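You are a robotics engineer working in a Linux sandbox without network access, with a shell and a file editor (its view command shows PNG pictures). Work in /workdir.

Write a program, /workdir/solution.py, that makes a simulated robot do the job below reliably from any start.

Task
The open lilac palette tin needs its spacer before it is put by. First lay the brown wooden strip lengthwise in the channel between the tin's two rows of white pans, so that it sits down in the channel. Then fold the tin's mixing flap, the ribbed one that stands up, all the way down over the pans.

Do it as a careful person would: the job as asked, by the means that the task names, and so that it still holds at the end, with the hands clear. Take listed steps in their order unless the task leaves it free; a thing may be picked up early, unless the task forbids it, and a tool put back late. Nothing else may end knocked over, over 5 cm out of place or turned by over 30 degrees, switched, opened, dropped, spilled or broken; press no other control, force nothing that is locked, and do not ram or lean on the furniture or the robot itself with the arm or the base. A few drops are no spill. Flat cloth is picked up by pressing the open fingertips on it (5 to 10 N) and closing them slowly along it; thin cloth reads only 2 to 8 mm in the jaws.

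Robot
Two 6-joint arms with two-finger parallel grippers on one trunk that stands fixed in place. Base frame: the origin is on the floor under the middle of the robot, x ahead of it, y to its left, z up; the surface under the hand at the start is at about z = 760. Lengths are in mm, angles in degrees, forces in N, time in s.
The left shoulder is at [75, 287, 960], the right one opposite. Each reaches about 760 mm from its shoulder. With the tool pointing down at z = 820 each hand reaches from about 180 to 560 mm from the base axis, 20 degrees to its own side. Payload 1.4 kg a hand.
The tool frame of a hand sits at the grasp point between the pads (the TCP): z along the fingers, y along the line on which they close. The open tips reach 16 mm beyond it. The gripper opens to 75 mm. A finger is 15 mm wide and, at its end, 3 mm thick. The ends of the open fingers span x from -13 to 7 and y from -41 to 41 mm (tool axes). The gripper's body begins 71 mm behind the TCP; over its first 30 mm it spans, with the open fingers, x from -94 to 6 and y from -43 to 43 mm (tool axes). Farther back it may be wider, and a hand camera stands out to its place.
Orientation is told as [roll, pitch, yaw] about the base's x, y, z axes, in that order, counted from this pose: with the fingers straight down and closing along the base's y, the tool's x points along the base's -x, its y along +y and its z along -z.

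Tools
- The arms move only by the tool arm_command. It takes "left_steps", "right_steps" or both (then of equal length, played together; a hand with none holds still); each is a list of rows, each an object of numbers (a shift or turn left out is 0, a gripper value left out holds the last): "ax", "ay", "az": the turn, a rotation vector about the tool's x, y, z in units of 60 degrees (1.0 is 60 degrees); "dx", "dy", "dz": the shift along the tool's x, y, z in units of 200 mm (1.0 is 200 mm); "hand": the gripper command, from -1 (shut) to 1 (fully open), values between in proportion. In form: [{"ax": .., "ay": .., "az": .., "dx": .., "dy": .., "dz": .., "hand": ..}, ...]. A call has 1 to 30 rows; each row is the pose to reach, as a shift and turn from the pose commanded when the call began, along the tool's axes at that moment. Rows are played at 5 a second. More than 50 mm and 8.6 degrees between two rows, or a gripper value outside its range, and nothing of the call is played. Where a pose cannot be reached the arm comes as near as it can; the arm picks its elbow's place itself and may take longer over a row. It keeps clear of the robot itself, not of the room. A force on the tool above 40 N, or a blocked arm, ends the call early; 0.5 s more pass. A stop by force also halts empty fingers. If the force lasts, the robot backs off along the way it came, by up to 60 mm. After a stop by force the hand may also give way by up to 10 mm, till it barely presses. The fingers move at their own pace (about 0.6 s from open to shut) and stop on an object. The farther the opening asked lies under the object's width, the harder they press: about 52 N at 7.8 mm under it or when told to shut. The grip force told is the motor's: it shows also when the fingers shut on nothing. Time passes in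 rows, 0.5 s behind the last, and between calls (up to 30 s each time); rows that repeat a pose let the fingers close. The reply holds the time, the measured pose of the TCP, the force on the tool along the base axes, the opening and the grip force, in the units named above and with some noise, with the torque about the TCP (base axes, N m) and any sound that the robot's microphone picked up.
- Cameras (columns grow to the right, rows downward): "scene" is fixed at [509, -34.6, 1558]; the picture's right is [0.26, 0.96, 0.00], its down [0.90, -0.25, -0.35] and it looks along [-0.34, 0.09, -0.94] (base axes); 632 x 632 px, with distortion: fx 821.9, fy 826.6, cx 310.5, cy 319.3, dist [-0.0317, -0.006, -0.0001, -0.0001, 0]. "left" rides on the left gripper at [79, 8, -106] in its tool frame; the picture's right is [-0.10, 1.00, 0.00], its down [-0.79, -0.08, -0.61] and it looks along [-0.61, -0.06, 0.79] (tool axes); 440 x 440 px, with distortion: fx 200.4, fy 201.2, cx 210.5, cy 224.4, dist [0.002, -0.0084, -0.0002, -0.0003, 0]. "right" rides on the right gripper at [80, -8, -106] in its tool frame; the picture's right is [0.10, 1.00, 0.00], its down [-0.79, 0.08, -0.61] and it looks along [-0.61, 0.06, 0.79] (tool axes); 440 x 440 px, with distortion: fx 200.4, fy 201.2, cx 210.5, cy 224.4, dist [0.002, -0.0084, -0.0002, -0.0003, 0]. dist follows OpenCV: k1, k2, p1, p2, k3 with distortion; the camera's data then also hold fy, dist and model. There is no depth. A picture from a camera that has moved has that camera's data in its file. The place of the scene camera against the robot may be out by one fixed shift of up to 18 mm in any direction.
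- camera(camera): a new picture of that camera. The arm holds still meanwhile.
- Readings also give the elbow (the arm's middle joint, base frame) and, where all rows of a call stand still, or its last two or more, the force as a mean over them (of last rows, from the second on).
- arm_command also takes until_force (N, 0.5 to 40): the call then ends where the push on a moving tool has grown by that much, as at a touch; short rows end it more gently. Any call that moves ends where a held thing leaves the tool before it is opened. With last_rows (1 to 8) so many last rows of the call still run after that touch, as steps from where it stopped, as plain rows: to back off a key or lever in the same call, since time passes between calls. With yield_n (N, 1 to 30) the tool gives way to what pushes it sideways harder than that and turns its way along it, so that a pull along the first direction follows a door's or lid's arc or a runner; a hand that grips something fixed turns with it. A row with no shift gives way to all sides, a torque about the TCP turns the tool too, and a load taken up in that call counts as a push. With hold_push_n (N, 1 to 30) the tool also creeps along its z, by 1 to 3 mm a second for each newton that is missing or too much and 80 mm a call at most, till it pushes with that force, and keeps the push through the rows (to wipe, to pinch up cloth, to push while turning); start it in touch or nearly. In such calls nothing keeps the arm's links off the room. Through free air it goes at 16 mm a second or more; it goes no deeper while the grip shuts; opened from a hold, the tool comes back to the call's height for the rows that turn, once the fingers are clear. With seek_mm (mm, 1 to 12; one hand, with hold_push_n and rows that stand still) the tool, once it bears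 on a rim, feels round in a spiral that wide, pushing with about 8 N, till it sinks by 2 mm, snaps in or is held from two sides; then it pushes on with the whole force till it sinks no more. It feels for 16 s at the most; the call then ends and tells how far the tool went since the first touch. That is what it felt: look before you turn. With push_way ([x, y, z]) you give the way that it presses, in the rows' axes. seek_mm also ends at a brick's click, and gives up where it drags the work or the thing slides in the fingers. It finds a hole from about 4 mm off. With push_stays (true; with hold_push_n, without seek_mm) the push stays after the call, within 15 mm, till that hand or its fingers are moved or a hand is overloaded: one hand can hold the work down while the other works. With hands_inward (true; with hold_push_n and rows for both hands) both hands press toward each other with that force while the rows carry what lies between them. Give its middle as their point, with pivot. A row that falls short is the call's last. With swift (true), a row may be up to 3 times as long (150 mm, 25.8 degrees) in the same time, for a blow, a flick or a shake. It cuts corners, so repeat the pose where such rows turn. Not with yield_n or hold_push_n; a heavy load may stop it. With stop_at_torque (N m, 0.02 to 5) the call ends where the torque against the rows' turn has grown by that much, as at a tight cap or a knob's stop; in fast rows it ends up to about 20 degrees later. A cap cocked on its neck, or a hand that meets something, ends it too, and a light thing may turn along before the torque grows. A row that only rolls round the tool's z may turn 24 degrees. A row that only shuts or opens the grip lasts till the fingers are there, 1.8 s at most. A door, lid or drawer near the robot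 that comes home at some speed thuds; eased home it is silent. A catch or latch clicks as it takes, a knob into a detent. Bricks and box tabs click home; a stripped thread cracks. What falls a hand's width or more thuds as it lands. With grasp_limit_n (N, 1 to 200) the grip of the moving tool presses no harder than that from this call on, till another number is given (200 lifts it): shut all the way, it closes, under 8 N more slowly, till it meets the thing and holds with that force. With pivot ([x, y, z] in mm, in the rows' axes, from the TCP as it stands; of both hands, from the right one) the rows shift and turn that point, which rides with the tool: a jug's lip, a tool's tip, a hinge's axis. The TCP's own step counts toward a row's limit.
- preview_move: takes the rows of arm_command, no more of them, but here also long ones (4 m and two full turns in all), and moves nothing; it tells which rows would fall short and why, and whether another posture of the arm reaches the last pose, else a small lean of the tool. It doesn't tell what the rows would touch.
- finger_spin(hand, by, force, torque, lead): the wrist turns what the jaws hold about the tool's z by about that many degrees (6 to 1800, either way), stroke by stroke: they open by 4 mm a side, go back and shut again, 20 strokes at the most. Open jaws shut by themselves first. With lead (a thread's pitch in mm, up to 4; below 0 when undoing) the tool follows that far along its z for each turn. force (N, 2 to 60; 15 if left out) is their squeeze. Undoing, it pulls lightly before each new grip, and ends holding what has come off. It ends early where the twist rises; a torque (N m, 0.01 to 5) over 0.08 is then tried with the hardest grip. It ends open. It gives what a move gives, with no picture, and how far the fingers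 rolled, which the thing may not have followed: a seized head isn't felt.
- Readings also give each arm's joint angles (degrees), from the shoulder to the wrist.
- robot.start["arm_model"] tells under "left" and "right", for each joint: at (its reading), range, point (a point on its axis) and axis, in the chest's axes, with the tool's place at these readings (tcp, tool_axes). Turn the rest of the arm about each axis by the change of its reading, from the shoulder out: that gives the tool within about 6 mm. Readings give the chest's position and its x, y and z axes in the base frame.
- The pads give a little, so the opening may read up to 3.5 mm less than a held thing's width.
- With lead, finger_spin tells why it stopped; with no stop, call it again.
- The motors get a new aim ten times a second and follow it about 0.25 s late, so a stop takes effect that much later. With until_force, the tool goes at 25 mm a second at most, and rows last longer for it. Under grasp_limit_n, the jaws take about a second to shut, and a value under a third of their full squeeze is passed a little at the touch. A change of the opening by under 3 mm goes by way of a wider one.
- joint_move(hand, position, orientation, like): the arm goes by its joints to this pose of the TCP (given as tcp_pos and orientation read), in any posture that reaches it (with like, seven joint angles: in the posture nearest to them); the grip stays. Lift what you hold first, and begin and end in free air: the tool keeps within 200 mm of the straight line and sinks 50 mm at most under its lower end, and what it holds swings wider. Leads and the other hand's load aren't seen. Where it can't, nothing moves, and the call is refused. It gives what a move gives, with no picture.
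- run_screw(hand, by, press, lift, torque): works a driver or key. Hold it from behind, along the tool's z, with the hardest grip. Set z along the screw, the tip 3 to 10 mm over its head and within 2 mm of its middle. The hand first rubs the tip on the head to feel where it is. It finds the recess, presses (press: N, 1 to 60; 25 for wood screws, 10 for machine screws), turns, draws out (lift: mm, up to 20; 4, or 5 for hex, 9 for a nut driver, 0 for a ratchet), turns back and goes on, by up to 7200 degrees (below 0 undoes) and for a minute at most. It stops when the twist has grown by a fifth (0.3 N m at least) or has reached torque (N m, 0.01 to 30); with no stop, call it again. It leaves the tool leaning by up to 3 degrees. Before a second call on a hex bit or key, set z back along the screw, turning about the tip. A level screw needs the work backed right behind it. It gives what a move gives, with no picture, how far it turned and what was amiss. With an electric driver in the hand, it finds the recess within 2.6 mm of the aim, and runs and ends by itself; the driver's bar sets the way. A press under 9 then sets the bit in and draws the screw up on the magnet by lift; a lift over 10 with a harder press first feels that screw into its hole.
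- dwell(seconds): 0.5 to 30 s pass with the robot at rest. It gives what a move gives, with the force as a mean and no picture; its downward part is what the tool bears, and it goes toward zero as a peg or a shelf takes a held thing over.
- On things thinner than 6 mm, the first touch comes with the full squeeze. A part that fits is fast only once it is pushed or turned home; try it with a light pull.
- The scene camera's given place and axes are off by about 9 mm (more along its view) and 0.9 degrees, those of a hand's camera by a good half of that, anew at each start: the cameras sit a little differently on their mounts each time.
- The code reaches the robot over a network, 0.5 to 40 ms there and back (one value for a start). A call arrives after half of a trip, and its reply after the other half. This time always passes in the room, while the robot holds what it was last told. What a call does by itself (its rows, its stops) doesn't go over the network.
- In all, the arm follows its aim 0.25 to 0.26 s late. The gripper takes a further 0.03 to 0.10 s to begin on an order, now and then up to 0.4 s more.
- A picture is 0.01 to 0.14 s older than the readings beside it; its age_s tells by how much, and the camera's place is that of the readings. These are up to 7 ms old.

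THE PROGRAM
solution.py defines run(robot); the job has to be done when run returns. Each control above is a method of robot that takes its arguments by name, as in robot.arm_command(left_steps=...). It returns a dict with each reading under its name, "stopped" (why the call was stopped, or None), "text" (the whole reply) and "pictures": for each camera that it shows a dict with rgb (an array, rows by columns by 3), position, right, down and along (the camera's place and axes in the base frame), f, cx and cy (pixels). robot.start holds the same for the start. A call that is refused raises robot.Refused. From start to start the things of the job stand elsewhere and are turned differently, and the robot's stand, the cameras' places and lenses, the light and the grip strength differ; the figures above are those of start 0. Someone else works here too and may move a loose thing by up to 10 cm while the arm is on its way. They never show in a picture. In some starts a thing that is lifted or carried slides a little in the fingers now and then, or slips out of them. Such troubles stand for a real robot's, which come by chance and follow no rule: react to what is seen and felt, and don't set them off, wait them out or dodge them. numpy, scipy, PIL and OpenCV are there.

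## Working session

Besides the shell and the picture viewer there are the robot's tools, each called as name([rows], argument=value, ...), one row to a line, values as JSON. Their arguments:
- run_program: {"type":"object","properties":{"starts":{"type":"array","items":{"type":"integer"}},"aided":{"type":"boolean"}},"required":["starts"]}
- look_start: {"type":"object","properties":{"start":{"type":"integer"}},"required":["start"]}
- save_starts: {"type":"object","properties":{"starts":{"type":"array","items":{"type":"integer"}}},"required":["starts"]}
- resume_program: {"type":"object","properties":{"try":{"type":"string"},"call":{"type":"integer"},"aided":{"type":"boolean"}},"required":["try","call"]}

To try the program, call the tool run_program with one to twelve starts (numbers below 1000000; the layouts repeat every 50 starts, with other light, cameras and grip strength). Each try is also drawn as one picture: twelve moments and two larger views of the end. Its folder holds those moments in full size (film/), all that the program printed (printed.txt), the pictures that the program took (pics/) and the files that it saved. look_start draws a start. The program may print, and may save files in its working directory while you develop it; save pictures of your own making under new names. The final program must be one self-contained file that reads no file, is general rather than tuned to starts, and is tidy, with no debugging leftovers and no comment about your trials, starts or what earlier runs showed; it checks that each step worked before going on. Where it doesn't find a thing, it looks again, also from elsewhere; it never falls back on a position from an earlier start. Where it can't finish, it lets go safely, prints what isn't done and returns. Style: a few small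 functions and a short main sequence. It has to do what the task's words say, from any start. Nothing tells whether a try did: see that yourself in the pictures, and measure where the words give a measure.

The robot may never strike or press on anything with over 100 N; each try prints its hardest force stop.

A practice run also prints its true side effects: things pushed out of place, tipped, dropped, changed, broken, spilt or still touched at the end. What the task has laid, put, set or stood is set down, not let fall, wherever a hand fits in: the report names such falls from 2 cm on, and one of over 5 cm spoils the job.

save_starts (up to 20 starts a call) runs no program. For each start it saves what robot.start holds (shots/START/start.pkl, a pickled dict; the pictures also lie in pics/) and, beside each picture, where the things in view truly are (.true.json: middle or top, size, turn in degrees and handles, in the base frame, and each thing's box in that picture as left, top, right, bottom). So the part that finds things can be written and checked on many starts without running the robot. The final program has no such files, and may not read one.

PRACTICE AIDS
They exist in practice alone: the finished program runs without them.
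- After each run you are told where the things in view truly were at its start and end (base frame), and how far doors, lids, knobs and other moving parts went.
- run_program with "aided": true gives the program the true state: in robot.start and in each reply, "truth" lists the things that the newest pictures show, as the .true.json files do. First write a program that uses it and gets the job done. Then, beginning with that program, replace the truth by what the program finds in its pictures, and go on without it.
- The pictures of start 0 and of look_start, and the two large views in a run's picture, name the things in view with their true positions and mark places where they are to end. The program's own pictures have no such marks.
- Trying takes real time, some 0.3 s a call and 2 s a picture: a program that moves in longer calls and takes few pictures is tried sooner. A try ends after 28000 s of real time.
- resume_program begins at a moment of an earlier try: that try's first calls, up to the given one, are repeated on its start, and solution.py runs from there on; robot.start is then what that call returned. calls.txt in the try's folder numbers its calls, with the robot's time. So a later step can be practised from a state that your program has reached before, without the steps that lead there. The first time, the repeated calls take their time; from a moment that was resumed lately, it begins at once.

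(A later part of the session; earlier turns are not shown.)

run_program(starts=[55,66,68,73,80,83,86,88])

```text
start 55: the program ran to its end; ended at 199 s after 118 calls; force stops 0; side effects: none; picture: runs/032_start55/film.png
truly, at the start (base frame, mm): wooden strip middle [366.0, 128.0, 765.0], turned -31.0 degrees; pan rack channel top [459.0, -55.0, 765.0], turned -90.0 degrees; mixing flap middle [419.0, -55.0, 809.0], turned to 100.0 degrees (shut 0.0, open 184.0); pan rack spring tab middle [430.0, -105.0, 769.0], turned to -1.3 degrees (shut -5.0, open 12.0); half pan middle [440.0, -105.0, 770.0], turned -90.0 degrees; pan rack spring tab middle [430.0, -88.0, 769.0], turned to -1.3 degrees (shut -5.0, open 12.0); half pan middle [440.0, -88.0, 770.0], turned -90.0 degrees; pan rack spring tab middle [430.0, -72.0, 769.0], turned to -1.3 degrees (shut -5.0, open 12.0); half pan middle [440.0, -72.0, 770.0], turned -90.0 degrees; half pan middle [477.0, -105.0, 770.0], turned -90.0 degrees; pan rack spring tab middle [430.0, -55.0, 769.0], turned to -1.3 degrees (shut -5.0, open 12.0); half pan middle [440.0, -55.0, 770.0], turned -90.0 degrees; half pan middle [477.0, -88.0, 770.0], turned -90.0 degrees; pan rack spring tab middle [487.0, -105.0, 769.0], turned to -1.3 degrees (shut -5.0, open 12.0); pan rack spring tab middle [430.0, -38.0, 769.0], turned to -1.3 degrees (shut -5.0, open 12.0); pan rack spring tab middle [487.0, -88.0, 769.0], turned to -1.3 degrees (shut -5.0, open 12.0)
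truly, at the end (base frame, mm): wooden strip middle [457.0, -55.0, 770.0], turned -90.0 degrees; pan rack channel top [458.0, -56.0, 765.0], turned -90.0 degrees; mixing flap middle [460.0, -55.0, 777.0], turned to -0.0 degrees (shut 0.0, open 184.0); steel ruler middle [460.0, 490.0, 761.0], turned -89.0 degrees; paint tube middle [602.0, -389.0, 769.0], turned -91.0 degrees; paint tube middle [602.0, -333.0, 769.0], turned -89.0 degrees; paint tube middle [603.0, -413.0, 769.0], turned -86.0 degrees; paint tube middle [607.0, -358.0, 769.0], turned -86.0 degrees; paint tube middle [604.0, -306.0, 769.0], turned -90.0 degrees; paint tube middle [600.0, -274.0, 769.0], turned -87.0 degrees; paint tube middle [612.0, -437.0, 769.0], turned -78.0 degrees; eraser middle [515.0, 620.0, 766.0], turned -65.0 degrees; palette tin middle [460.0, -55.0, 769.0], turned -90.0 degrees; palette lid middle [530.0, -56.0, 769.0], turned to 180.0 degrees (shut 0.0, open 180.0); paint tube middle [696.0, -366.0, 771.0], turned -88.0 degrees; paint tube middle [701.0, -386.0, 771.0], turned -87.0 degrees
truly, parts that move: mixing flap turns from 0 (shut) to 184 (open) degrees: 100 at the start, -0 to 100.4 on the way, -0 at the end; pan rack spring tab turns from -5 (shut) to 12 (open) degrees: -1.3 at the start, -1.3 to -1.3 on the way, -1.3 at the end; pan rack spring tab turns from -5 (shut) to 12 (open) degrees: -1.3 at the start, -1.3 to -1.3 on the way, -1.3 at the end; pan rack spring tab turns from -5 (shut) to 12 (open) degrees: -1.3 at the start, -1.3 to -1.3 on the way, -1.3 at the end; pan rack spring tab turns from -5 (shut) to 12 (open) degrees: -1.3 at the start, -1.3 to -1.3 on the way, -1.3 at the end; pan rack spring tab turns from -5 (shut) to 12 (open) degrees: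 -1.3 at the start, -1.3 to -1.3 on the way, -1.3 at the end; pan rack spring tab turns from -5 (shut) to 12 (open) degrees: -1.3 at the start, -1.3 to -1.3 on the way, -1.3 at the end; pan rack spring tab turns from -5 (shut) to 12 (open) degrees: -1.3 at the start, -1.3 to -1.3 on the way, -1.3 at the end
Done: the strip lies in the channel and the flap is down.

start 66: the program ran to its end; ended at 210 s after 121 calls; force stops 0; side effects: none; picture: runs/032_start66/film.png
truly, at the start (base frame, mm): wooden strip middle [429.0, 108.0, 765.0], turned -11.0 degrees; pan rack channel top [509.0, -55.0, 765.0], turned -90.0 degrees; mixing flap middle [469.0, -55.0, 809.0], turned to 100.0 degrees (shut 0.0, open 184.0); half pan middle [490.0, -105.0, 770.0], turned -90.0 degrees; half pan middle [490.0, -88.0, 770.0], turned -90.0 degrees; half pan middle [490.0, -72.0, 770.0], turned -90.0 degrees; half pan middle [490.0, -5.0, 770.0], turned -90.0 degrees; half pan middle [490.0, -55.0, 770.0], turned -90.0 degrees; half pan middle [490.0, -38.0, 770.0], turned -90.0 degrees; half pan middle [490.0, -22.0, 770.0], turned -90.0 degrees; palette tin middle [509.0, -55.0, 769.0], turned -90.0 degrees; pan rack middle [509.0, -55.0, 768.0], turned -90.0 degrees; half pan middle [527.0, -5.0, 770.0], turned -90.0 degrees; half pan middle [527.0, -105.0, 770.0], turned -90.0 degrees; half pan middle [527.0, -89.0, 770.0], turned -90.0 degrees; half pan middle [527.0, -72.0, 770.0], turned -90.0 degrees
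truly, at the end (base frame, mm): wooden strip middle [510.0, -55.0, 770.0], turned -91.0 degrees; pan rack channel top [510.0, -56.0, 765.0], turned -91.0 degrees; mixing flap middle [509.0, -55.0, 777.0], turned to -0.0 degrees (shut 0.0, open 184.0); steel ruler middle [510.0, 490.0, 761.0], turned -89.0 degrees; pencil middle [555.0, 469.0, 763.0], turned -93.0 degrees; paint tube middle [652.0, -389.0, 769.0], turned -91.0 degrees; paint tube middle [652.0, -333.0, 769.0], turned -89.0 degrees; paint tube middle [653.0, -413.0, 769.0], turned -86.0 degrees; paint tube middle [657.0, -358.0, 769.0], turned -86.0 degrees; paint tube middle [654.0, -306.0, 769.0], turned -90.0 degrees; watercolour paper sheet middle [645.0, 450.0, 760.0]; paint tube middle [650.0, -274.0, 769.0], turned -87.0 degrees; paint tube middle [662.0, -437.0, 769.0], turned -78.0 degrees; eraser middle [565.0, 620.0, 766.0], turned -65.0 degrees; palette tin middle [509.0, -55.0, 769.0], turned -90.0 degrees; pan rack middle [510.0, -56.0, 768.0], turned -91.0 degrees
truly, parts that move: mixing flap turns from 0 (shut) to 184 (open) degrees: 100 at the start, -0 to 100.2 on the way, -0 at the end; pan rack spring tab turns from -5 (shut) to 12 (open) degrees: -1.3 at the start, -1.3 to -1.3 on the way, -1.3 at the end; pan rack spring tab turns from -5 (shut) to 12 (open) degrees: -1.3 at the start, -1.3 to -1.3 on the way, -1.3 at the end; pan rack spring tab turns from -5 (shut) to 12 (open) degrees: -1.3 at the start, -1.3 to -1.3 on the way, -1.3 at the end; pan rack spring tab turns from -5 (shut) to 12 (open) degrees: -1.3 at the start, -1.4 to -1.3 on the way, -1.4 at the end; palette lid turns from 0 (shut) to 180 (open) degrees: 180 at the start, 180 to 180 on the way, 180 at the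 end; pan rack spring tab turns from -5 (shut) to 12 (open) degrees: -1.3 at the start, -1.3 to -1.3 on the way, -1.3 at the end; pan rack spring tab turns from -5 (shut) to 12 (open) degrees: -1.3 at the start, -1.3 to -1.3 on the way, -1.3 at the end
Done: the strip lies in the channel and the flap is down.

start 68: the program ran to its end; ended at 188 s after 114 calls; force stops 0; side effects: none; picture: runs/032_start68/film.png
truly, at the start (base frame, mm): wooden strip middle [384.0, 135.0, 765.0], turned -61.0 degrees; pan rack channel top [509.0, -55.0, 765.0], turned -90.0 degrees; mixing flap middle [469.0, -55.0, 809.0], turned to 100.0 degrees (shut 0.0, open 184.0); pan rack spring tab middle [480.0, -105.0, 769.0], turned to -1.3 degrees (shut -5.0, open 12.0); pan rack spring tab middle [480.0, -88.0, 769.0], turned to -1.3 degrees (shut -5.0, open 12.0); pan rack spring tab middle [480.0, -72.0, 769.0], turned to -1.3 degrees (shut -5.0, open 12.0); half pan middle [490.0, -105.0, 770.0], turned -90.0 degrees; half pan middle [490.0, -88.0, 770.0], turned -90.0 degrees; pan rack spring tab middle [480.0, -55.0, 769.0], turned to -1.3 degrees (shut -5.0, open 12.0); half pan middle [490.0, -72.0, 770.0], turned -90.0 degrees; pan rack spring tab middle [480.0, -38.0, 769.0], turned to -1.3 degrees (shut -5.0, open 12.0); half pan middle [490.0, -55.0, 770.0], turned -90.0 degrees; pan rack spring tab middle [480.0, -22.0, 769.0], turned to -1.3 degrees (shut -5.0, open 12.0); half pan middle [490.0, -38.0, 770.0], turned -90.0 degrees; half pan middle [490.0, -22.0, 770.0], turned -90.0 degrees; pan rack spring tab middle [480.0, -5.0, 769.0], turned to -1.3 degrees (shut -5.0, open 12.0)
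truly, at the end (base frame, mm): wooden strip middle [509.0, -53.0, 770.0], turned -91.0 degrees; pan rack channel top [509.0, -54.0, 765.0], turned -91.0 degrees; mixing flap middle [511.0, -54.0, 777.0], turned to -0.0 degrees (shut 0.0, open 184.0); steel ruler middle [510.0, 490.0, 761.0], turned -89.0 degrees; paint tube middle [653.0, -413.0, 769.0], turned -86.0 degrees; paint tube middle [654.0, -306.0, 769.0], turned -90.0 degrees; paint tube middle [650.0, -274.0, 769.0], turned -87.0 degrees; paint tube middle [662.0, -437.0, 769.0], turned -78.0 degrees; palette tin middle [510.0, -54.0, 769.0], turned -90.0 degrees
truly, parts that move: mixing flap turns from 0 (shut) to 184 (open) degrees: 100 at the start, -0 to 100.2 on the way, -0 at the end; pan rack spring tab turns from -5 (shut) to 12 (open) degrees: -1.3 at the start, -1.3 to -1.3 on the way, -1.3 at the end; pan rack spring tab turns from -5 (shut) to 12 (open) degrees: -1.3 at the start, -1.3 to -1.3 on the way, -1.3 at the end; pan rack spring tab turns from -5 (shut) to 12 (open) degrees: -1.3 at the start, -1.3 to -1.3 on the way, -1.3 at the end; pan rack spring tab turns from -5 (shut) to 12 (open) degrees: -1.3 at the start, -1.3 to -1.3 on the way, -1.3 at the end; pan rack spring tab turns from -5 (shut) to 12 (open) degrees: -1.3 at the start, -1.3 to -1.3 on the way, -1.3 at the end; pan rack spring tab turns from -5 (shut) to 12 (open) degrees: -1.3 at the start, -1.3 to -1.3 on the way, -1.3 at the end; pan rack spring tab turns from -5 (shut) to 12 (open) degrees: -1.3 at the start, -1.3 to -1.3 on the way, -1.3 at the end
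Done: the strip lies in the channel and the flap is down.

start 73: the program ran to its end; ended at 180 s after 112 calls; force stops 0; side effects: none; picture: runs/032_start73/film.png
truly, at the start (base frame, mm): wooden strip middle [372.0, 136.0, 766.0], turned 101.0 degrees; pan rack channel top [409.0, -55.0, 765.0], turned -90.0 degrees; mixing flap middle [369.0, -55.0, 809.0], turned to 100.0 degrees (shut 0.0, open 184.0); half pan middle [390.0, -105.0, 770.0], turned -90.0 degrees; half pan middle [390.0, -88.0, 770.0], turned -90.0 degrees; half pan middle [427.0, -105.0, 770.0], turned -90.0 degrees; half pan middle [390.0, -72.0, 770.0], turned -90.0 degrees; half pan middle [427.0, -88.0, 770.0], turned -90.0 degrees; half pan middle [390.0, -55.0, 770.0], turned -90.0 degrees; half pan middle [427.0, -72.0, 770.0], turned -90.0 degrees; palette tin middle [409.0, -55.0, 769.0], turned -90.0 degrees; pan rack middle [409.0, -55.0, 768.0], turned -90.0 degrees; half pan middle [427.0, -55.0, 770.0], turned -90.0 degrees; half pan middle [390.0, -38.0, 770.0], turned -90.0 degrees; half pan middle [390.0, -5.0, 770.0], turned -90.0 degrees; half pan middle [427.0, -38.0, 770.0], turned -90.0 degrees
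truly, at the end (base frame, mm): wooden strip middle [407.0, -55.0, 770.0], turned 89.0 degrees; pan rack channel top [407.0, -56.0, 765.0], turned -91.0 degrees; mixing flap middle [409.0, -55.0, 777.0], turned to -0.0 degrees (shut 0.0, open 184.0); steel ruler middle [410.0, 490.0, 761.0], turned -89.0 degrees; pencil middle [455.0, 469.0, 763.0], turned -93.0 degrees; paint tube middle [552.0, -389.0, 769.0], turned -91.0 degrees; paint tube middle [552.0, -333.0, 769.0], turned -89.0 degrees; paint tube middle [553.0, -413.0, 769.0], turned -86.0 degrees; paint tube middle [557.0, -358.0, 769.0], turned -86.0 degrees; paint tube middle [554.0, -306.0, 769.0], turned -90.0 degrees; paint tube middle [550.0, -274.0, 769.0], turned -87.0 degrees; watercolour paper sheet middle [545.0, 450.0, 760.0]; paint tube middle [562.0, -437.0, 769.0], turned -78.0 degrees; tube cap middle [591.0, -389.0, 774.0], turned -91.0 degrees; tube cap middle [590.0, -332.0, 774.0], turned -89.0 degrees; tube cap middle [591.0, -410.0, 774.0], turned -86.0 degrees
truly, parts that move: mixing flap turns from 0 (shut) to 184 (open) degrees: 100 at the start, -0 to 100.2 on the way, -0 at the end; pan rack spring tab turns from -5 (shut) to 12 (open) degrees: -1.3 at the start, -1.3 to -1.3 on the way, -1.3 at the end; pan rack spring tab turns from -5 (shut) to 12 (open) degrees: -1.3 at the start, -1.3 to -1.3 on the way, -1.3 at the end; palette lid turns from 0 (shut) to 180 (open) degrees: 180 at the start, 180 to 180 on the way, 180 at the end; pan rack spring tab turns from -5 (shut) to 12 (open) degrees: -1.3 at the start, -1.3 to -1.3 on the way, -1.3 at the end; pan rack spring tab turns from -5 (shut) to 12 (open) degrees: -1.3 at the start, -1.3 to -0.9 on the way, -0.9 at the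 end; pan rack spring tab turns from -5 (shut) to 12 (open) degrees: -1.3 at the start, -1.3 to -1.3 on the way, -1.3 at the end; pan rack spring tab turns from -5 (shut) to 12 (open) degrees: -1.3 at the start, -1.3 to -1.3 on the way, -1.3 at the end
Done: the strip lies in the channel and the flap is down.

start 80: the program ran to its end; ended at 204 s after 118 calls; force stops 0; side effects: none; picture: runs/032_start80/film.png
truly, at the start (base frame, mm): wooden strip middle [315.0, 153.0, 765.0], turned -179.0 degrees; pan rack channel top [409.0, -5.0, 765.0], turned -90.0 degrees; mixing flap middle [369.0, -5.0, 809.0], turned to 100.0 degrees (shut 0.0, open 184.0); half pan middle [390.0, -55.0, 770.0], turned -90.0 degrees; half pan middle [390.0, 45.0, 770.0], turned -90.0 degrees; half pan middle [390.0, -38.0, 770.0], turned -90.0 degrees; half pan middle [390.0, 28.0, 770.0], turned -90.0 degrees; half pan middle [390.0, -22.0, 770.0], turned -90.0 degrees; half pan middle [427.0, -55.0, 770.0], turned -90.0 degrees; half pan middle [427.0, 45.0, 770.0], turned -90.0 degrees; half pan middle [390.0, 12.0, 770.0], turned -90.0 degrees; half pan middle [390.0, -5.0, 770.0], turned -90.0 degrees; half pan middle [427.0, -38.0, 770.0], turned -90.0 degrees; half pan middle [427.0, 28.0, 770.0], turned -90.0 degrees; half pan middle [427.0, -22.0, 770.0], turned -90.0 degrees; palette tin middle [409.0, -5.0, 769.0], turned -90.0 degrees
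truly, at the end (base frame, mm): wooden strip middle [411.0, -2.0, 770.0], turned 91.0 degrees; pan rack channel top [411.0, -4.0, 765.0], turned -89.0 degrees; mixing flap middle [413.0, -4.0, 777.0], turned to -0.0 degrees (shut 0.0, open 184.0); steel ruler middle [410.0, 540.0, 761.0], turned -89.0 degrees; pencil middle [455.0, 519.0, 763.0], turned -93.0 degrees; paint tube middle [552.0, -339.0, 769.0], turned -91.0 degrees; paint tube middle [562.0, -387.0, 769.0], turned -78.0 degrees; paint tube middle [557.0, -308.0, 769.0], turned -86.0 degrees; paint tube middle [552.0, -283.0, 769.0], turned -89.0 degrees; paint tube middle [554.0, -256.0, 769.0], turned -90.0 degrees; watercolour paper sheet middle [545.0, 500.0, 760.0]; paint tube middle [550.0, -224.0, 769.0], turned -87.0 degrees; tube cap middle [590.0, -282.0, 774.0], turned -89.0 degrees; tube cap middle [592.0, -256.0, 774.0], turned -90.0 degrees; tube cap middle [588.0, -222.0, 774.0], turned -87.0 degrees; half pan middle [392.0, 46.0, 770.0], turned -89.0 degrees
truly, parts that move: mixing flap turns from 0 (shut) to 184 (open) degrees: 100 at the start, -0 to 100.5 on the way, -0 at the end; pan rack spring tab turns from -5 (shut) to 12 (open) degrees: -1.3 at the start, -1.3 to -1.3 on the way, -1.3 at the end; pan rack spring tab turns from -5 (shut) to 12 (open) degrees: -1.3 at the start, -1.3 to -1.3 on the way, -1.3 at the end; pan rack spring tab turns from -5 (shut) to 12 (open) degrees: -1.3 at the start, -1.3 to -1.3 on the way, -1.3 at the end; palette lid turns from 0 (shut) to 180 (open) degrees: 180 at the start, 180 to 180 on the way, 180 at the end; pan rack spring tab turns from -5 (shut) to 12 (open) degrees: -1.3 at the start, -1.3 to -1.3 on the way, -1.3 at the end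; pan rack spring tab turns from -5 (shut) to 12 (open) degrees: -1.3 at the start, -1.3 to -1.3 on the way, -1.3 at the end; pan rack spring tab turns from -5 (shut) to 12 (open) degrees: -1.3 at the start, -1.3 to -1.3 on the way, -1.3 at the end
Done: the strip lies in the channel and the flap is down.

start 83: the program ran to its end; ended at 246 s after 148 calls; force stops 0; side effects: none; picture: runs/032_start83/film.png
truly, at the start (base frame, mm): wooden strip middle [395.0, 187.0, 765.0], turned 122.0 degrees; pan rack channel top [459.0, -5.0, 765.0], turned -90.0 degrees; mixing flap middle [419.0, -5.0, 809.0], turned to 100.0 degrees (shut 0.0, open 184.0); pan rack spring tab middle [430.0, -55.0, 769.0], turned to -1.3 degrees (shut -5.0, open 12.0); pan rack spring tab middle [430.0, 45.0, 769.0], turned to -1.3 degrees (shut -5.0, open 12.0); half pan middle [440.0, -55.0, 770.0], turned -90.0 degrees; half pan middle [440.0, 45.0, 770.0], turned -90.0 degrees; pan rack spring tab middle [430.0, -38.0, 769.0], turned to -1.3 degrees (shut -5.0, open 12.0); pan rack spring tab middle [430.0, 28.0, 769.0], turned to -1.3 degrees (shut -5.0, open 12.0); half pan middle [440.0, -38.0, 770.0], turned -90.0 degrees; half pan middle [440.0, 28.0, 770.0], turned -90.0 degrees; pan rack spring tab middle [430.0, -22.0, 769.0], turned to -1.3 degrees (shut -5.0, open 12.0); pan rack spring tab middle [430.0, 12.0, 769.0], turned to -1.3 degrees (shut -5.0, open 12.0); half pan middle [440.0, -22.0, 770.0], turned -90.0 degrees; half pan middle [440.0, 12.0, 770.0], turned -90.0 degrees; pan rack spring tab middle [430.0, -5.0, 769.0], turned to -1.3 degrees (shut -5.0, open 12.0)
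truly, at the end (base frame, mm): wooden strip middle [462.0, -6.0, 770.0], turned 91.0 degrees; pan rack channel top [462.0, -5.0, 765.0], turned -90.0 degrees; mixing flap middle [461.0, -4.0, 777.0], turned to -0.0 degrees (shut 0.0, open 184.0); steel ruler middle [460.0, 540.0, 761.0], turned -89.0 degrees; paint tube middle [603.0, -363.0, 769.0], turned -86.0 degrees; paint tube middle [602.0, -339.0, 769.0], turned -91.0 degrees; paint tube middle [607.0, -308.0, 769.0], turned -86.0 degrees; paint tube middle [602.0, -283.0, 769.0], turned -89.0 degrees; paint tube middle [612.0, -387.0, 769.0], turned -78.0 degrees; paint tube middle [604.0, -256.0, 769.0], turned -90.0 degrees; paint tube middle [600.0, -224.0, 769.0], turned -87.0 degrees; half pan middle [481.0, -55.0, 770.0], turned -90.0 degrees; half pan middle [444.0, 45.0, 770.0], turned -90.0 degrees; tube cap middle [638.0, -222.0, 774.0], turned -87.0 degrees; half pan middle [481.0, -38.0, 770.0], turned -90.0 degrees; eraser middle [515.0, 670.0, 766.0], turned -65.0 degrees
truly, parts that move: mixing flap turns from 0 (shut) to 184 (open) degrees: 100 at the start, -0 to 100.1 on the way, -0 at the end; pan rack spring tab turns from -5 (shut) to 12 (open) degrees: -1.3 at the start, -1.3 to -1.3 on the way, -1.3 at the end; pan rack spring tab turns from -5 (shut) to 12 (open) degrees: -1.3 at the start, -1.3 to -1.3 on the way, -1.3 at the end; pan rack spring tab turns from -5 (shut) to 12 (open) degrees: -1.3 at the start, -1.3 to -1.3 on the way, -1.3 at the end; pan rack spring tab turns from -5 (shut) to 12 (open) degrees: -1.3 at the start, -1.3 to -1.3 on the way, -1.3 at the end; pan rack spring tab turns from -5 (shut) to 12 (open) degrees: -1.3 at the start, -1.3 to -1.3 on the way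, -1.3 at the end; pan rack spring tab turns from -5 (shut) to 12 (open) degrees: -1.3 at the start, -1.3 to -1.3 on the way, -1.3 at the end; pan rack spring tab turns from -5 (shut) to 12 (open) degrees: -1.3 at the start, -1.3 to -1.3 on the way, -1.3 at the end
Done: the strip lies in the channel and the flap is down.

start 86: the program ran to its end; ended at 185 s after 112 calls; force stops 0; side effects: none; picture: runs/032_start86/film.png
truly, at the start (base frame, mm): wooden strip middle [312.0, 89.0, 765.0], turned 100.0 degrees; pan rack channel top [409.0, -105.0, 765.0], turned -90.0 degrees; mixing flap middle [369.0, -105.0, 809.0], turned to 100.0 degrees (shut 0.0, open 184.0); half pan middle [390.0, -155.0, 770.0], turned -90.0 degrees; half pan middle [390.0, -138.0, 770.0], turned -90.0 degrees; half pan middle [390.0, -122.0, 770.0], turned -90.0 degrees; half pan middle [427.0, -155.0, 770.0], turned -90.0 degrees; half pan middle [427.0, -138.0, 770.0], turned -90.0 degrees; half pan middle [390.0, -105.0, 770.0], turned -90.0 degrees; half pan middle [427.0, -122.0, 770.0], turned -90.0 degrees; half pan middle [390.0, -88.0, 770.0], turned -90.0 degrees; palette tin middle [409.0, -105.0, 769.0], turned -90.0 degrees; pan rack middle [409.0, -105.0, 768.0], turned -90.0 degrees; half pan middle [427.0, -105.0, 770.0], turned -90.0 degrees; half pan middle [390.0, -55.0, 770.0], turned -90.0 degrees; half pan middle [390.0, -72.0, 770.0], turned -90.0 degrees
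truly, at the end (base frame, mm): wooden strip middle [407.0, -104.0, 770.0], turned 89.0 degrees; pan rack channel top [407.0, -105.0, 765.0], turned -91.0 degrees; mixing flap middle [409.0, -104.0, 777.0], turned to -0.0 degrees (shut 0.0, open 184.0); steel ruler middle [410.0, 440.0, 761.0], turned -89.0 degrees; pencil middle [455.0, 419.0, 763.0], turned -93.0 degrees; paint tube middle [552.0, -383.0, 769.0], turned -89.0 degrees; watercolour paper sheet middle [545.0, 400.0, 760.0]; paint tube middle [550.0, -324.0, 769.0], turned -87.0 degrees; paint tube middle [557.0, -408.0, 769.0], turned -86.0 degrees; paint tube middle [552.0, -439.0, 769.0], turned -91.0 degrees; eraser middle [465.0, 570.0, 766.0], turned -65.0 degrees; paint tube middle [553.0, -463.0, 769.0], turned -86.0 degrees; pan rack middle [407.0, -105.0, 768.0], turned -91.0 degrees; paint tube middle [562.0, -487.0, 769.0], turned -78.0 degrees; palette tin middle [409.0, -104.0, 769.0], turned -91.0 degrees; tube cap middle [588.0, -322.0, 774.0], turned -87.0 degrees
truly, parts that move: mixing flap turns from 0 (shut) to 184 (open) degrees: 100 at the start, -0 to 100.1 on the way, -0 at the end; pan rack spring tab turns from -5 (shut) to 12 (open) degrees: -1.3 at the start, -1.3 to -1.3 on the way, -1.3 at the end; pan rack spring tab turns from -5 (shut) to 12 (open) degrees: -1.3 at the start, -1.3 to -1.3 on the way, -1.3 at the end; pan rack spring tab turns from -5 (shut) to 12 (open) degrees: -1.3 at the start, -1.3 to -1.3 on the way, -1.3 at the end; palette lid turns from 0 (shut) to 180 (open) degrees: 180 at the start, 180 to 180 on the way, 180 at the end; pan rack spring tab turns from -5 (shut) to 12 (open) degrees: -1.3 at the start, -1.3 to -1.3 on the way, -1.3 at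 the end; pan rack spring tab turns from -5 (shut) to 12 (open) degrees: -1.3 at the start, -1.3 to -1.3 on the way, -1.3 at the end; pan rack spring tab turns from -5 (shut) to 12 (open) degrees: -1.3 at the start, -1.7 to -1.3 on the way, -1.7 at the end
Done: the strip lies in the channel and the flap is down.

start 88: the program ran to its end; ended at 415 s after 230 calls; force stops 0; side effects: none; picture: runs/032_start88/film.png
truly, at the start (base frame, mm): wooden strip middle [410.0, 156.0, 766.0], turned -60.0 degrees; pan rack channel top [459.0, -5.0, 765.0], turned -90.0 degrees; mixing flap middle [419.0, -5.0, 809.0], turned to 100.0 degrees (shut 0.0, open 184.0); pan rack spring tab middle [430.0, 45.0, 769.0], turned to -1.3 degrees (shut -5.0, open 12.0); half pan middle [440.0, 45.0, 770.0], turned -90.0 degrees; pan rack spring tab middle [430.0, 28.0, 769.0], turned to -1.3 degrees (shut -5.0, open 12.0); half pan middle [440.0, 28.0, 770.0], turned -90.0 degrees; pan rack spring tab middle [430.0, 12.0, 769.0], turned to -1.3 degrees (shut -5.0, open 12.0); half pan middle [440.0, 12.0, 770.0], turned -90.0 degrees; pan rack spring tab middle [430.0, -5.0, 769.0], turned to -1.3 degrees (shut -5.0, open 12.0); half pan middle [477.0, 45.0, 770.0], turned -90.0 degrees; half pan middle [440.0, -5.0, 770.0], turned -90.0 degrees; pan rack spring tab middle [430.0, -22.0, 769.0], turned to -1.3 degrees (shut -5.0, open 12.0); half pan middle [477.0, 28.0, 770.0], turned -90.0 degrees; pan rack spring tab middle [430.0, -55.0, 769.0], turned to -1.3 degrees (shut -5.0, open 12.0); pan rack spring tab middle [488.0, 45.0, 769.0], turned to -1.3 degrees (shut -5.0, open 12.0)
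truly, at the end (base frame, mm): wooden strip middle [461.0, -3.0, 770.0], turned -90.0 degrees; pan rack channel top [461.0, -5.0, 765.0], turned -90.0 degrees; mixing flap middle [459.0, -5.0, 777.0], turned to -0.0 degrees (shut 0.0, open 184.0); steel ruler middle [460.0, 540.0, 761.0], turned -89.0 degrees; paint tube middle [603.0, -363.0, 769.0], turned -86.0 degrees; paint tube middle [612.0, -387.0, 769.0], turned -78.0 degrees; paint tube middle [607.0, -308.0, 769.0], turned -86.0 degrees; paint tube middle [602.0, -283.0, 769.0], turned -89.0 degrees; paint tube middle [604.0, -256.0, 769.0], turned -90.0 degrees; paint tube middle [600.0, -224.0, 769.0], turned -87.0 degrees; half pan middle [443.0, 45.0, 770.0], turned -90.0 degrees; half pan middle [443.0, 28.0, 770.0], turned -90.0 degrees; eraser middle [515.0, 670.0, 766.0], turned -65.0 degrees; half pan middle [443.0, 12.0, 770.0], turned -90.0 degrees; half pan middle [479.0, 12.0, 770.0], turned -90.0 degrees; palette tin middle [459.0, -5.0, 769.0], turned -90.0 degrees
truly, parts that move: mixing flap turns from 0 (shut) to 184 (open) degrees: 100 at the start, -0 to 100.2 on the way, -0 at the end; pan rack spring tab turns from -5 (shut) to 12 (open) degrees: -1.3 at the start, -1.3 to -1.3 on the way, -1.3 at the end; pan rack spring tab turns from -5 (shut) to 12 (open) degrees: -1.3 at the start, -1.3 to -1.3 on the way, -1.3 at the end; pan rack spring tab turns from -5 (shut) to 12 (open) degrees: -1.3 at the start, -1.3 to -1.3 on the way, -1.3 at the end; pan rack spring tab turns from -5 (shut) to 12 (open) degrees: -1.3 at the start, -1.3 to -1.3 on the way, -1.3 at the end; pan rack spring tab turns from -5 (shut) to 12 (open) degrees: -1.3 at the start, -1.3 to -1.3 on the way,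 -1.3 at the end; pan rack spring tab turns from -5 (shut) to 12 (open) degrees: -1.3 at the start, -1.3 to -1.3 on the way, -1.3 at the end; pan rack spring tab turns from -5 (shut) to 12 (open) degrees: -1.3 at the start, -1.3 to -1.3 on the way, -1.3 at the end
Done: the strip lies in the channel and the flap is down.
```

```bash
cd /workdir && python3 sm.py 032
```

```text
start55 [199.2s] PICK l 2.7 d4.4 w13.8 held@23 [11.3 0.1 -7. ]() <49:str 0.59> PICK r 1.1 d5.2 w13.8 held@64 [-11.6 -0.1 -0.6]() ROLL 12 s(1.7,20.5) L s(-2.1,4.9) s(-3.8,7.0) s(-2.6,7.2) D s(1.0,-0.7) s(-0.3,-5.7) S s(-0.2,-7.1) s(0.7,-5.5) WOOD 1.00 TOP@104 x1 2.5 sv0 {[111]thud} FLAP 2.7 wood 0.0 lilac 0.8 Done:
start66 [209.7s] PICK l 0.9 d4.2 w13.8 held@24 [11.5 0.1 -5.7]() PICK r 2.0 d4.5 w13.5 held@63 [-11. -0.7 -2.3]() <64:tin 0.31> ROLL 9 s(1.2,24.9) L s(-1.0,5.7) s(-1.6,9.6) s(-2.6,8.7) D s(0.8,-1.6) s(-0.3,-6.2) S s(-0.4,-7.0) s(0.1,-6.7) WOOD 1.00 TOP@105 x-1 3.2 sv0 {[112]thud} FLAP 2.7 wood 0.0 lilac 0.9 Done:
start68 [187.9s] PICK l 1.9 d5.1 w13.8 held@23 [10.4 0. -5.1]() PICK r 0.7 d4.9 w13.6 held@63 [-10.9 -0.2 -0.5]() ROLL 12 s(3.4,19.2) L s(-3.1,8.4) D s(1.1,2.7) s(-0.5,-6.2) S s(-0.3,-7.8) s(0.1,-5.8) WOOD 1.00 TOP@100 x0 2.1 sv0 {[108]thud} FLAP 2.6 wood 0.0 lilac 0.8 Done:
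start73 [180.2s] <8:str 0.61> PICK l 1.7 d4.7 w13.8 held@23 [12.2 0.3 -6.1]() <49:str 0.61> PICK r 2.0 d5.2 w13.9 held@64 [-10.8 -0.4 -1.7]() <65:tin 0.37> ROLL 12 s(-0.1,24.2) L s(-1.4,4.8) D s(-0.4,-4.4) s(-0.4,-5.6) S s(-0.4,-6.7) s(0.3,-6.1) WOOD 1.00 TOP@100 x0 3.5 sv0 {[106]thud} FLAP 2.5 wood 0.0 lilac 0.7 Done:
start80 [204.3s] <8:str 0.61> PICK l 2.1 d4.6 w13.8 held@26 [10. 0.3 -6.4]() PICK r 1.9 d5.1 w13.4 held@67 [-10.3 -0.3 -1.9]() <68:tin 0.44> ROLL 12 s(-0.9,22.2) L s(-0.4,9.9) s(-4.1,6.6) s(-2.5,8.1) D s(-0.9,-2.5) S s(-0.2,-8.1) s(0.2,-7.2) WOOD 1.00 TOP@104 x0 2.6 sv0 {[111]thud} FLAP 2.8 wood 0.0 lilac 0.8 Done:
start83 [246.0s] PICK l 1.4 d4.8 w13.7 held@23 [11.9 0.5 -6. ]() <55:str 0.00> DRAG left 0 -15 [-52. 30. 0.] 18.5 PICK r 1.8 d4.7 w13.6 held@101 [-10.1 -0.6 -1.9]() ROLL 12 s(1.2,18.8) L s(-1.9,8.6) D s(-1.4,-5.1) S s(-1.0,-8.4) s(-0.2,-7.0) WOOD 1.00 TOP@134 x1 2.0 sv0 {[142]thud} FLAP 2.4 wood 0.0 lilac 0.8 Done:
start86 [184.6s] PICK l 1.5 d4.8 w13.8 held@23 [10.4 0.2 -5. ]() PICK r 1.5 d4.8 w13.5 held@62 [-10.9 -0.3 -1.4]() <63:tin 0.34> ROLL 12 s(-1.0,25.3) L s(-1.6,3.8) D s(-0.1,-1.9) s(-0.3,-5.7) S s(-0.3,-7.6) s(0.5,-6.8) WOOD 1.00 TOP@99 x0 2.3 sv0 {[105]thud} FLAP 2.5 wood 0.0 lilac 0.8 Done:
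start88 [414.8s] DRAG left 0 0 [52. 30. 0.] 20.0 <29:str 0.61> DRAG left 0 0 [ 0. 60. 0.] 20.0 <32:str 0.45> <50:str 0.59> DRAG left 0 0 [-52. 30. 0.] 20.0 <53:str 0.45> DRAG left 0 0 [-121.2 -70. 0. ] 20.0 <92:str 0.59> DRAG left 0 0 [ 0. 60. 0.] 20.0 <95:str 0.45> PICK l 1.6 d5.3 w14.2 held@128 [12.2 0.2 -5.3]() <154:str 0.50> <159:str 0.00> <168:str 0.50> PICK r 1.2 d5.2 w13.6 held@184 [-10.6 -0.1 -1. ]() ROLL 12 s(0.7,24.0) L s(-2.3,4.5) D s(-0.3,-5.8) S s(-0.4,-7.3) s(0.4,-6.1) WOOD 1.00 TOP@216 x0 2.6 sv0 {[224]thud} FLAP 2.6 wood 0.0 lilac 0.8 Done:
```

```bash
cd /workdir && grep -E "picture|fit strip|DRAG|PICK" runs/032_start88/trace.txt | cut -c1-90 | awk '/picture/{p=$1" "$3;next}{print p,$0}' | head -40; python3 show.py 1.0 4 '032_start88:8,11,13,29,32,50,53,56,92,95,154,159'
```

```text
[8] scene       fit strip_marks [403.5 152.  748.6] [  1.2   0.3 121.3] 0.81
[8] scene DRAG left 0 0 [52. 30.  0.] 20.0
[11] left       fit strip_marks [412.9 143.1 767.2] [  0.2   1.1 118.4] 0.93
[13] left       fit strip_marks [412.1 144.8 768.3] [ -0.    1.5 118.7] 1.00
[15] left       fit strip_marks [411.4 144.4 768. ] [ -0.3   1.8 118.6] 1.00
[29] scene       fit strip_marks [412.  157.3 752.7] [ -0.    0.3 116. ] 0.61
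[29] scene DRAG left 0 0 [ 0. 60.  0.] 20.0
[32] left       fit strip_marks [427.  145.9 757.4] [ -0.   -0.1 113.2] 0.45
[32] left       fit strip_marks [424.9 149.9 769. ] [ 89.4   1.9 114. ] 1.00
[34] left       fit strip_marks [424.  151.7 771.3] [ 88.9   3.2 114. ] 0.98
[36] left       fit strip_marks [423.4 150.7 771.3] [ 88.6   4.3 113.8] 1.00
[50] scene       fit strip_marks [414.  160.4 753.1] [ -0.1   0.2 114.4] 0.59
[50] scene DRAG left 0 0 [-52.  30.   0.] 20.0
[53] left       fit strip_marks [429.1 146.6 755.6] [ -0.   -0.1 111.5] 0.45
[53] left       fit strip_marks [426.8 152.4 770.1] [ 89.4   2.2 112.2] 1.00
[55] left       fit strip_marks [426.2 154.5 772. ] [ 88.9   2.9 112.3] 1.00
[57] left       fit strip_marks [425.5 154.  770.9] [ 88.7   3.7 112.2] 0.98
[70] scene       fit strip_marks [406.4 160.5 748.3] [  1.2   0.3 113.9] 0.82
[70] scene DRAG left 0 0 [-121.2  -70.     0. ] 20.0
[73] left       fit strip_marks [416.1 152.  767.1] [  0.3   1.3 111. ] 0.96
[75] left       fit strip_marks [415.4 152.5 767.3] [  0.1   1.6 111.1] 1.00
[77] left       fit strip_marks [414.8 153.9 768. ] [ -0.2   1.9 111.3] 1.00
[92] scene       fit strip_marks [389.8 151.6 753.2] [ -0.    0.3 113.5] 0.59
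[92] scene DRAG left 0 0 [ 0. 60.  0.] 20.0
[95] left       fit strip_marks [403.  142.2 761.7] [  0.1  -0.  111. ] 0.45
[95] left       fit strip_marks [401.7 142.2 767.2] [ 89.8   3.2 111.4] 1.00
[97] left       fit strip_marks [400.8 146.1 771.6] [ 89.3   2.4 111.5] 1.00
[99] left       fit strip_marks [400.7 145.9 770.7] [ 89.1   2.7 111.6] 1.00
[113] scene       fit strip_marks [394.  161.5 748.5] [  1.1   0.4 115.6] 0.77
[116] left       fit strip_marks [402.1 151.6 765.1] [  1.    0.9 112.8] 1.00
[118] left       fit strip_marks [401.  153.1 764.8] [  1.    1.7 113.1] 1.00
[120] left       fit strip_marks [400.5 152.9 764.5] [  1.    2.1 113. ] 1.00
[120] left PICK left touch - vision 1.626851113630778
[120] left PICK depth 5.281941615518917 width 14.2
[128] left       fit strip_marks [397.4 155.  789.1] [  0.7   2.1 112.7] 1.00
[128] left PICK held [12.2  0.2 -5.3]
[154] scene       fit strip_marks [338.   31.8 759.5] [ 0.2 -0.2 90.3] 0.50
[154] scene       fit strip_marks [340.2  33.1 772.9] [87.7  1.4 90.9] 0.85
[157] right       fit strip_marks [336.7  38.3 761.4] [ 0.8 -1.1 88.4] 1.00
[159] right       fit strip_marks [336.7  38.3 761.4] [ -0.8   1.1 -91.6] 0.00Traceback (most recent call last):
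  File "/workdir/show.py", line 14, in <module>
    p=list(L[c][2]['pictures'].values())[0]; k=sc*440/p['rgb'].shape[0]
      ~~~~~~~~~~~~~~~~~~~~~~~~~~~~~~~~~~^^^
IndexError: list index out of range
```

View /workdir/tmp/a.png

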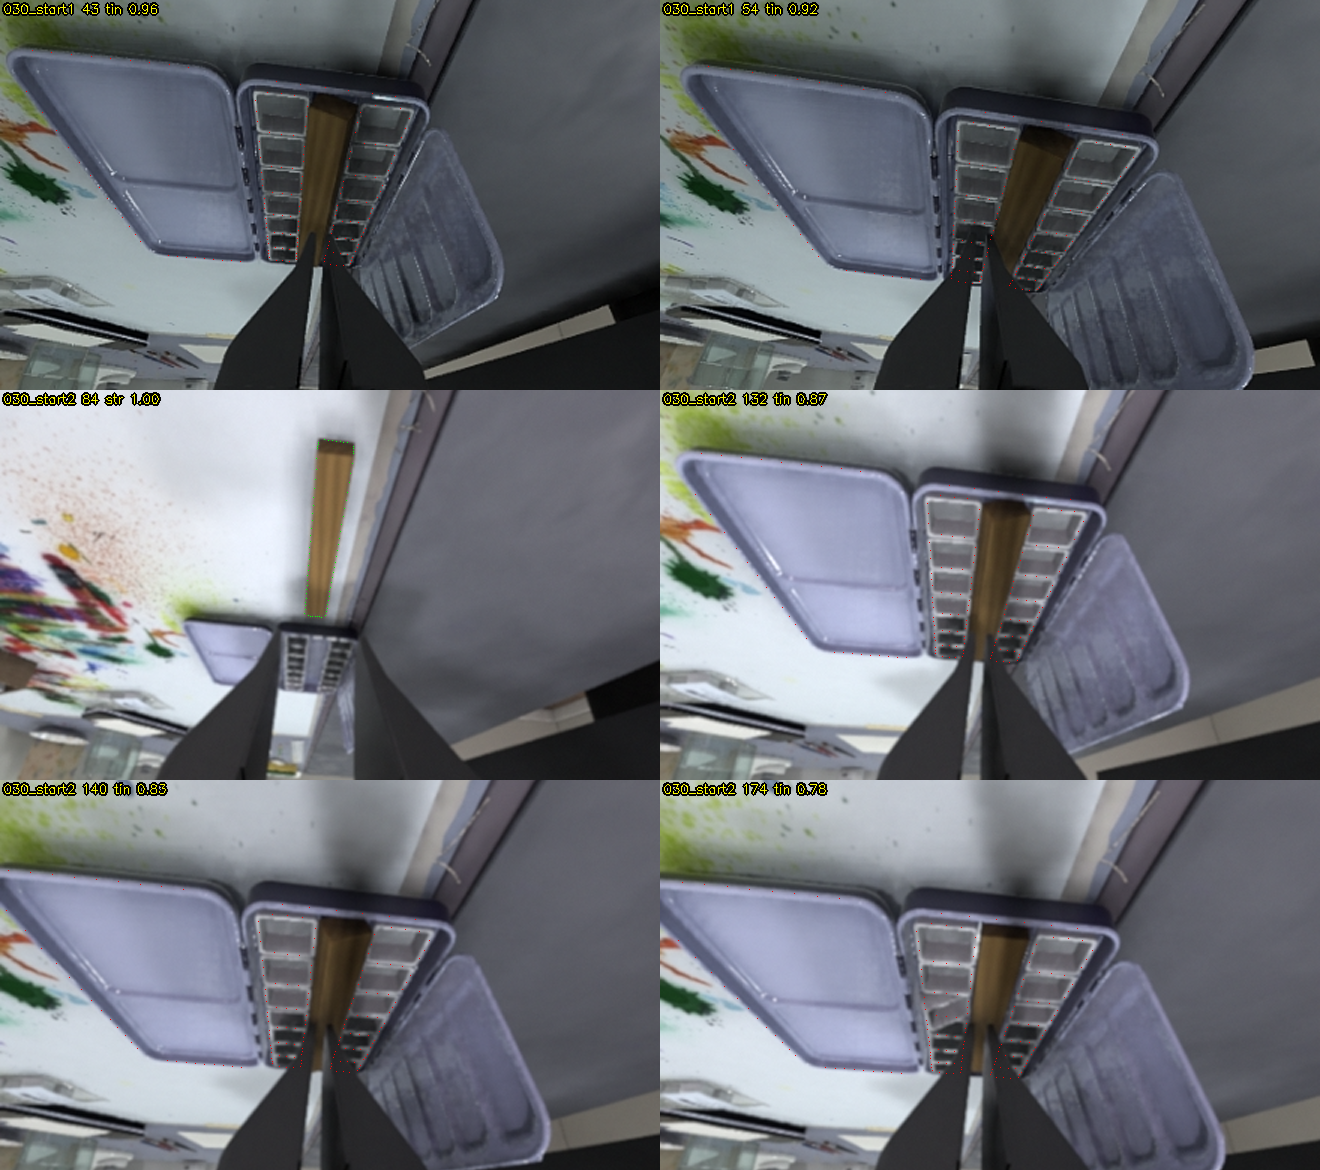

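```bash
cd /workdir && grep -E "^   \[(1[5-9]|2[0-3]|3[6-9]|4[0-4]|7[7-9]|8[0-6])\]" runs/032_start88/trace.txt | cut -c1-110; python3 show.py 1.0 4 '032_start88:8,15,29,36,50,57,70,77'; python3 sm.py 02[6-9] | grep -o "^start[0-9]*\|DRAG[^]]*\] [0-9.]*" | tr '\n' ' ' | sed 's/start[0-9]* \(start\)/\1/g' | cut -c1-1500
```

```text
   [15] picture left []
   [16] l 34.4 [412.0, 146.4, 796.3] [0.5, -26.5, -61.8] F [2.5, -0.1, -1.2] w 2.3  
   [17] l 35.1 [412.1, 145.4, 793.8] [0.5, -26.5, -61.9] F [-1.6, 1.7, 3.1] w 2.3  
   [18] l 35.9 [412.6, 145.2, 792.6] [0.6, -26.5, -61.9] F [-1.9, 0.4, 4.7] w 2.3  
   [19] l 36.6 [412.7, 145.0, 792.2] [0.6, -26.6, -61.8] F [-3.0, 1.2, 5.9] w 2.3  
   [20] l 40.2 [473.5, 181.4, 784.7] [0.9, -26.2, -61.7] F [-4.3, 0.1, 1.3] w 2.3  
   [21] l 41.9 [472.2, 182.6, 883.0] [0.0, -25.5, -61.4] F [5.4, -0.5, -1.5] w 2.3  
   [22] l 42.7 [471.1, 183.1, 884.2] [-0.5, -25.2, -61.2] F [-4.2, 0.9, -1.5] w 2.3  
   [23] l 45.2 [305.8, 366.2, 951.4] [-0.1, -10.5, -30.1] F [-0.6, 0.0, -0.1] w 2.3  
   [36] picture left []
   [37] l 74.8 [423.1, 152.3, 798.1] [0.4, -26.4, -66.5] F [1.1, -0.8, 1.2] w 2.3  
   [38] l 75.5 [423.6, 152.2, 797.8] [0.5, -26.5, -66.6] F [-0.2, 0.6, 1.9] w 2.3  
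   [39] l 76.3 [424.0, 152.4, 797.2] [0.5, -26.6, -66.5] F [1.0, -0.6, 4.9] w 2.3  
   [40] l 77.0 [423.7, 151.8, 796.8] [0.5, -26.6, -66.4] F [-1.4, 1.0, 6.7] w 2.3  
   [41] l 80.6 [425.9, 224.0, 785.6] [0.7, -26.0, -66.5] F [0.1, 0.1, -0.3] w 2.3  
   [42] l 82.4 [422.5, 224.2, 882.9] [-0.2, -25.5, -66.2] F [-1.0, -1.0, -2.9] w 2.3  
   [43] l 83.1 [420.4, 224.3, 884.1] [-0.8, -25.2, -65.9] F [-0.4, 0.2, -2.1] w 2.3  
   [44] l 85.1 [304.3, 368.0, 951.2] [-0.1, -10.3, -30.7] F [5.1, 0.8, 0.4] w 2.3  
   [77] picture left []
   [78] l 155.5 [415.4, 154.4, 795.8] [0.6, -26.5, -69.1] F [-2.3, 1.7, -0.2] w 2.3  
   [79] l 156.2 [415.8, 155.1, 792.4] [0.4, -26.3, -68.9] F [-2.9, 1.2, 1.7] w 2.3  
   [80] l 157.0 [415.3, 154.8, 791.8] [0.4, -26.3, -68.9] F [-1.8, 1.5, 5.0] w 2.3  
   [81] l 157.8 [416.0, 155.4, 791.5] [0.4, -26.4, -68.7] F [-4.0, 1.0, 8.2] w 2.3  
   [82] l 158.5 [416.0, 155.2, 791.1] [0.4, -26.4, -68.7] F [-2.6, 0.9, 9.6] w 2.3  
   [83] l 165.1 [312.0, 84.0, 784.7] [5.8, -27.4, -69.7] F [5.3, -0.3, 1.5] w 1.9  
   [84] l 165.8 [308.4, 81.4, 784.7] [5.8, -27.4, -69.7] F [4.9, 1.0, 1.7] w 1.9  
   [85] l 167.6 [306.5, 83.5, 884.6] [5.3, -27.1, -69.6] F [2.5, -2.7, -1.6] w 2.3  
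   [86] l 170.1 [300.6, 365.7, 949.9] [0.2, -10.5, -30.1] F [-3.8, -2.5, -3.1] w 2.3  
start0 DRAG right 180 -15 [ 30. -52. 0.] 13.4 DRAG right 90 0 [ 30. -52. 0.] 5.4 DRAG left 90 0 [30. 52. 0.] 4.4 DRAG left 0 0 [60. 0. 0.] 1.8 DRAG left 0 0 [ 0. 140. 0.] 5.0 DRAG right 90 0 [ 30. -52. 0.] 2.6 start1 DRAG right 180 -15 [ 30. -52. 0.] 13.1 DRAG right 180 -15 [ 30. -52. 0.] 15.0 DRAG right 90 0 [ 30. -52. 0.] 5.3 DRAG right 90 0 [30. 52. 0.] 4.4 start2 DRAG left 90 0 [ -0. -60. 0.] 5.0 DRAG left 90 0 [30. 52. 0.] 4.3 DRAG right 180 0 [ 86.6 -50. 0. ] 1.9 DRAG right 90 0 [ -0. -100. 0.] 11.8 start4 start5 start6 start12 start21 start26 start26 start27 start28 start29 start31 start33 start36 start37 start38 DRAG left 0 0 [52. 30. 0.] 20.0 start39 start77 
```

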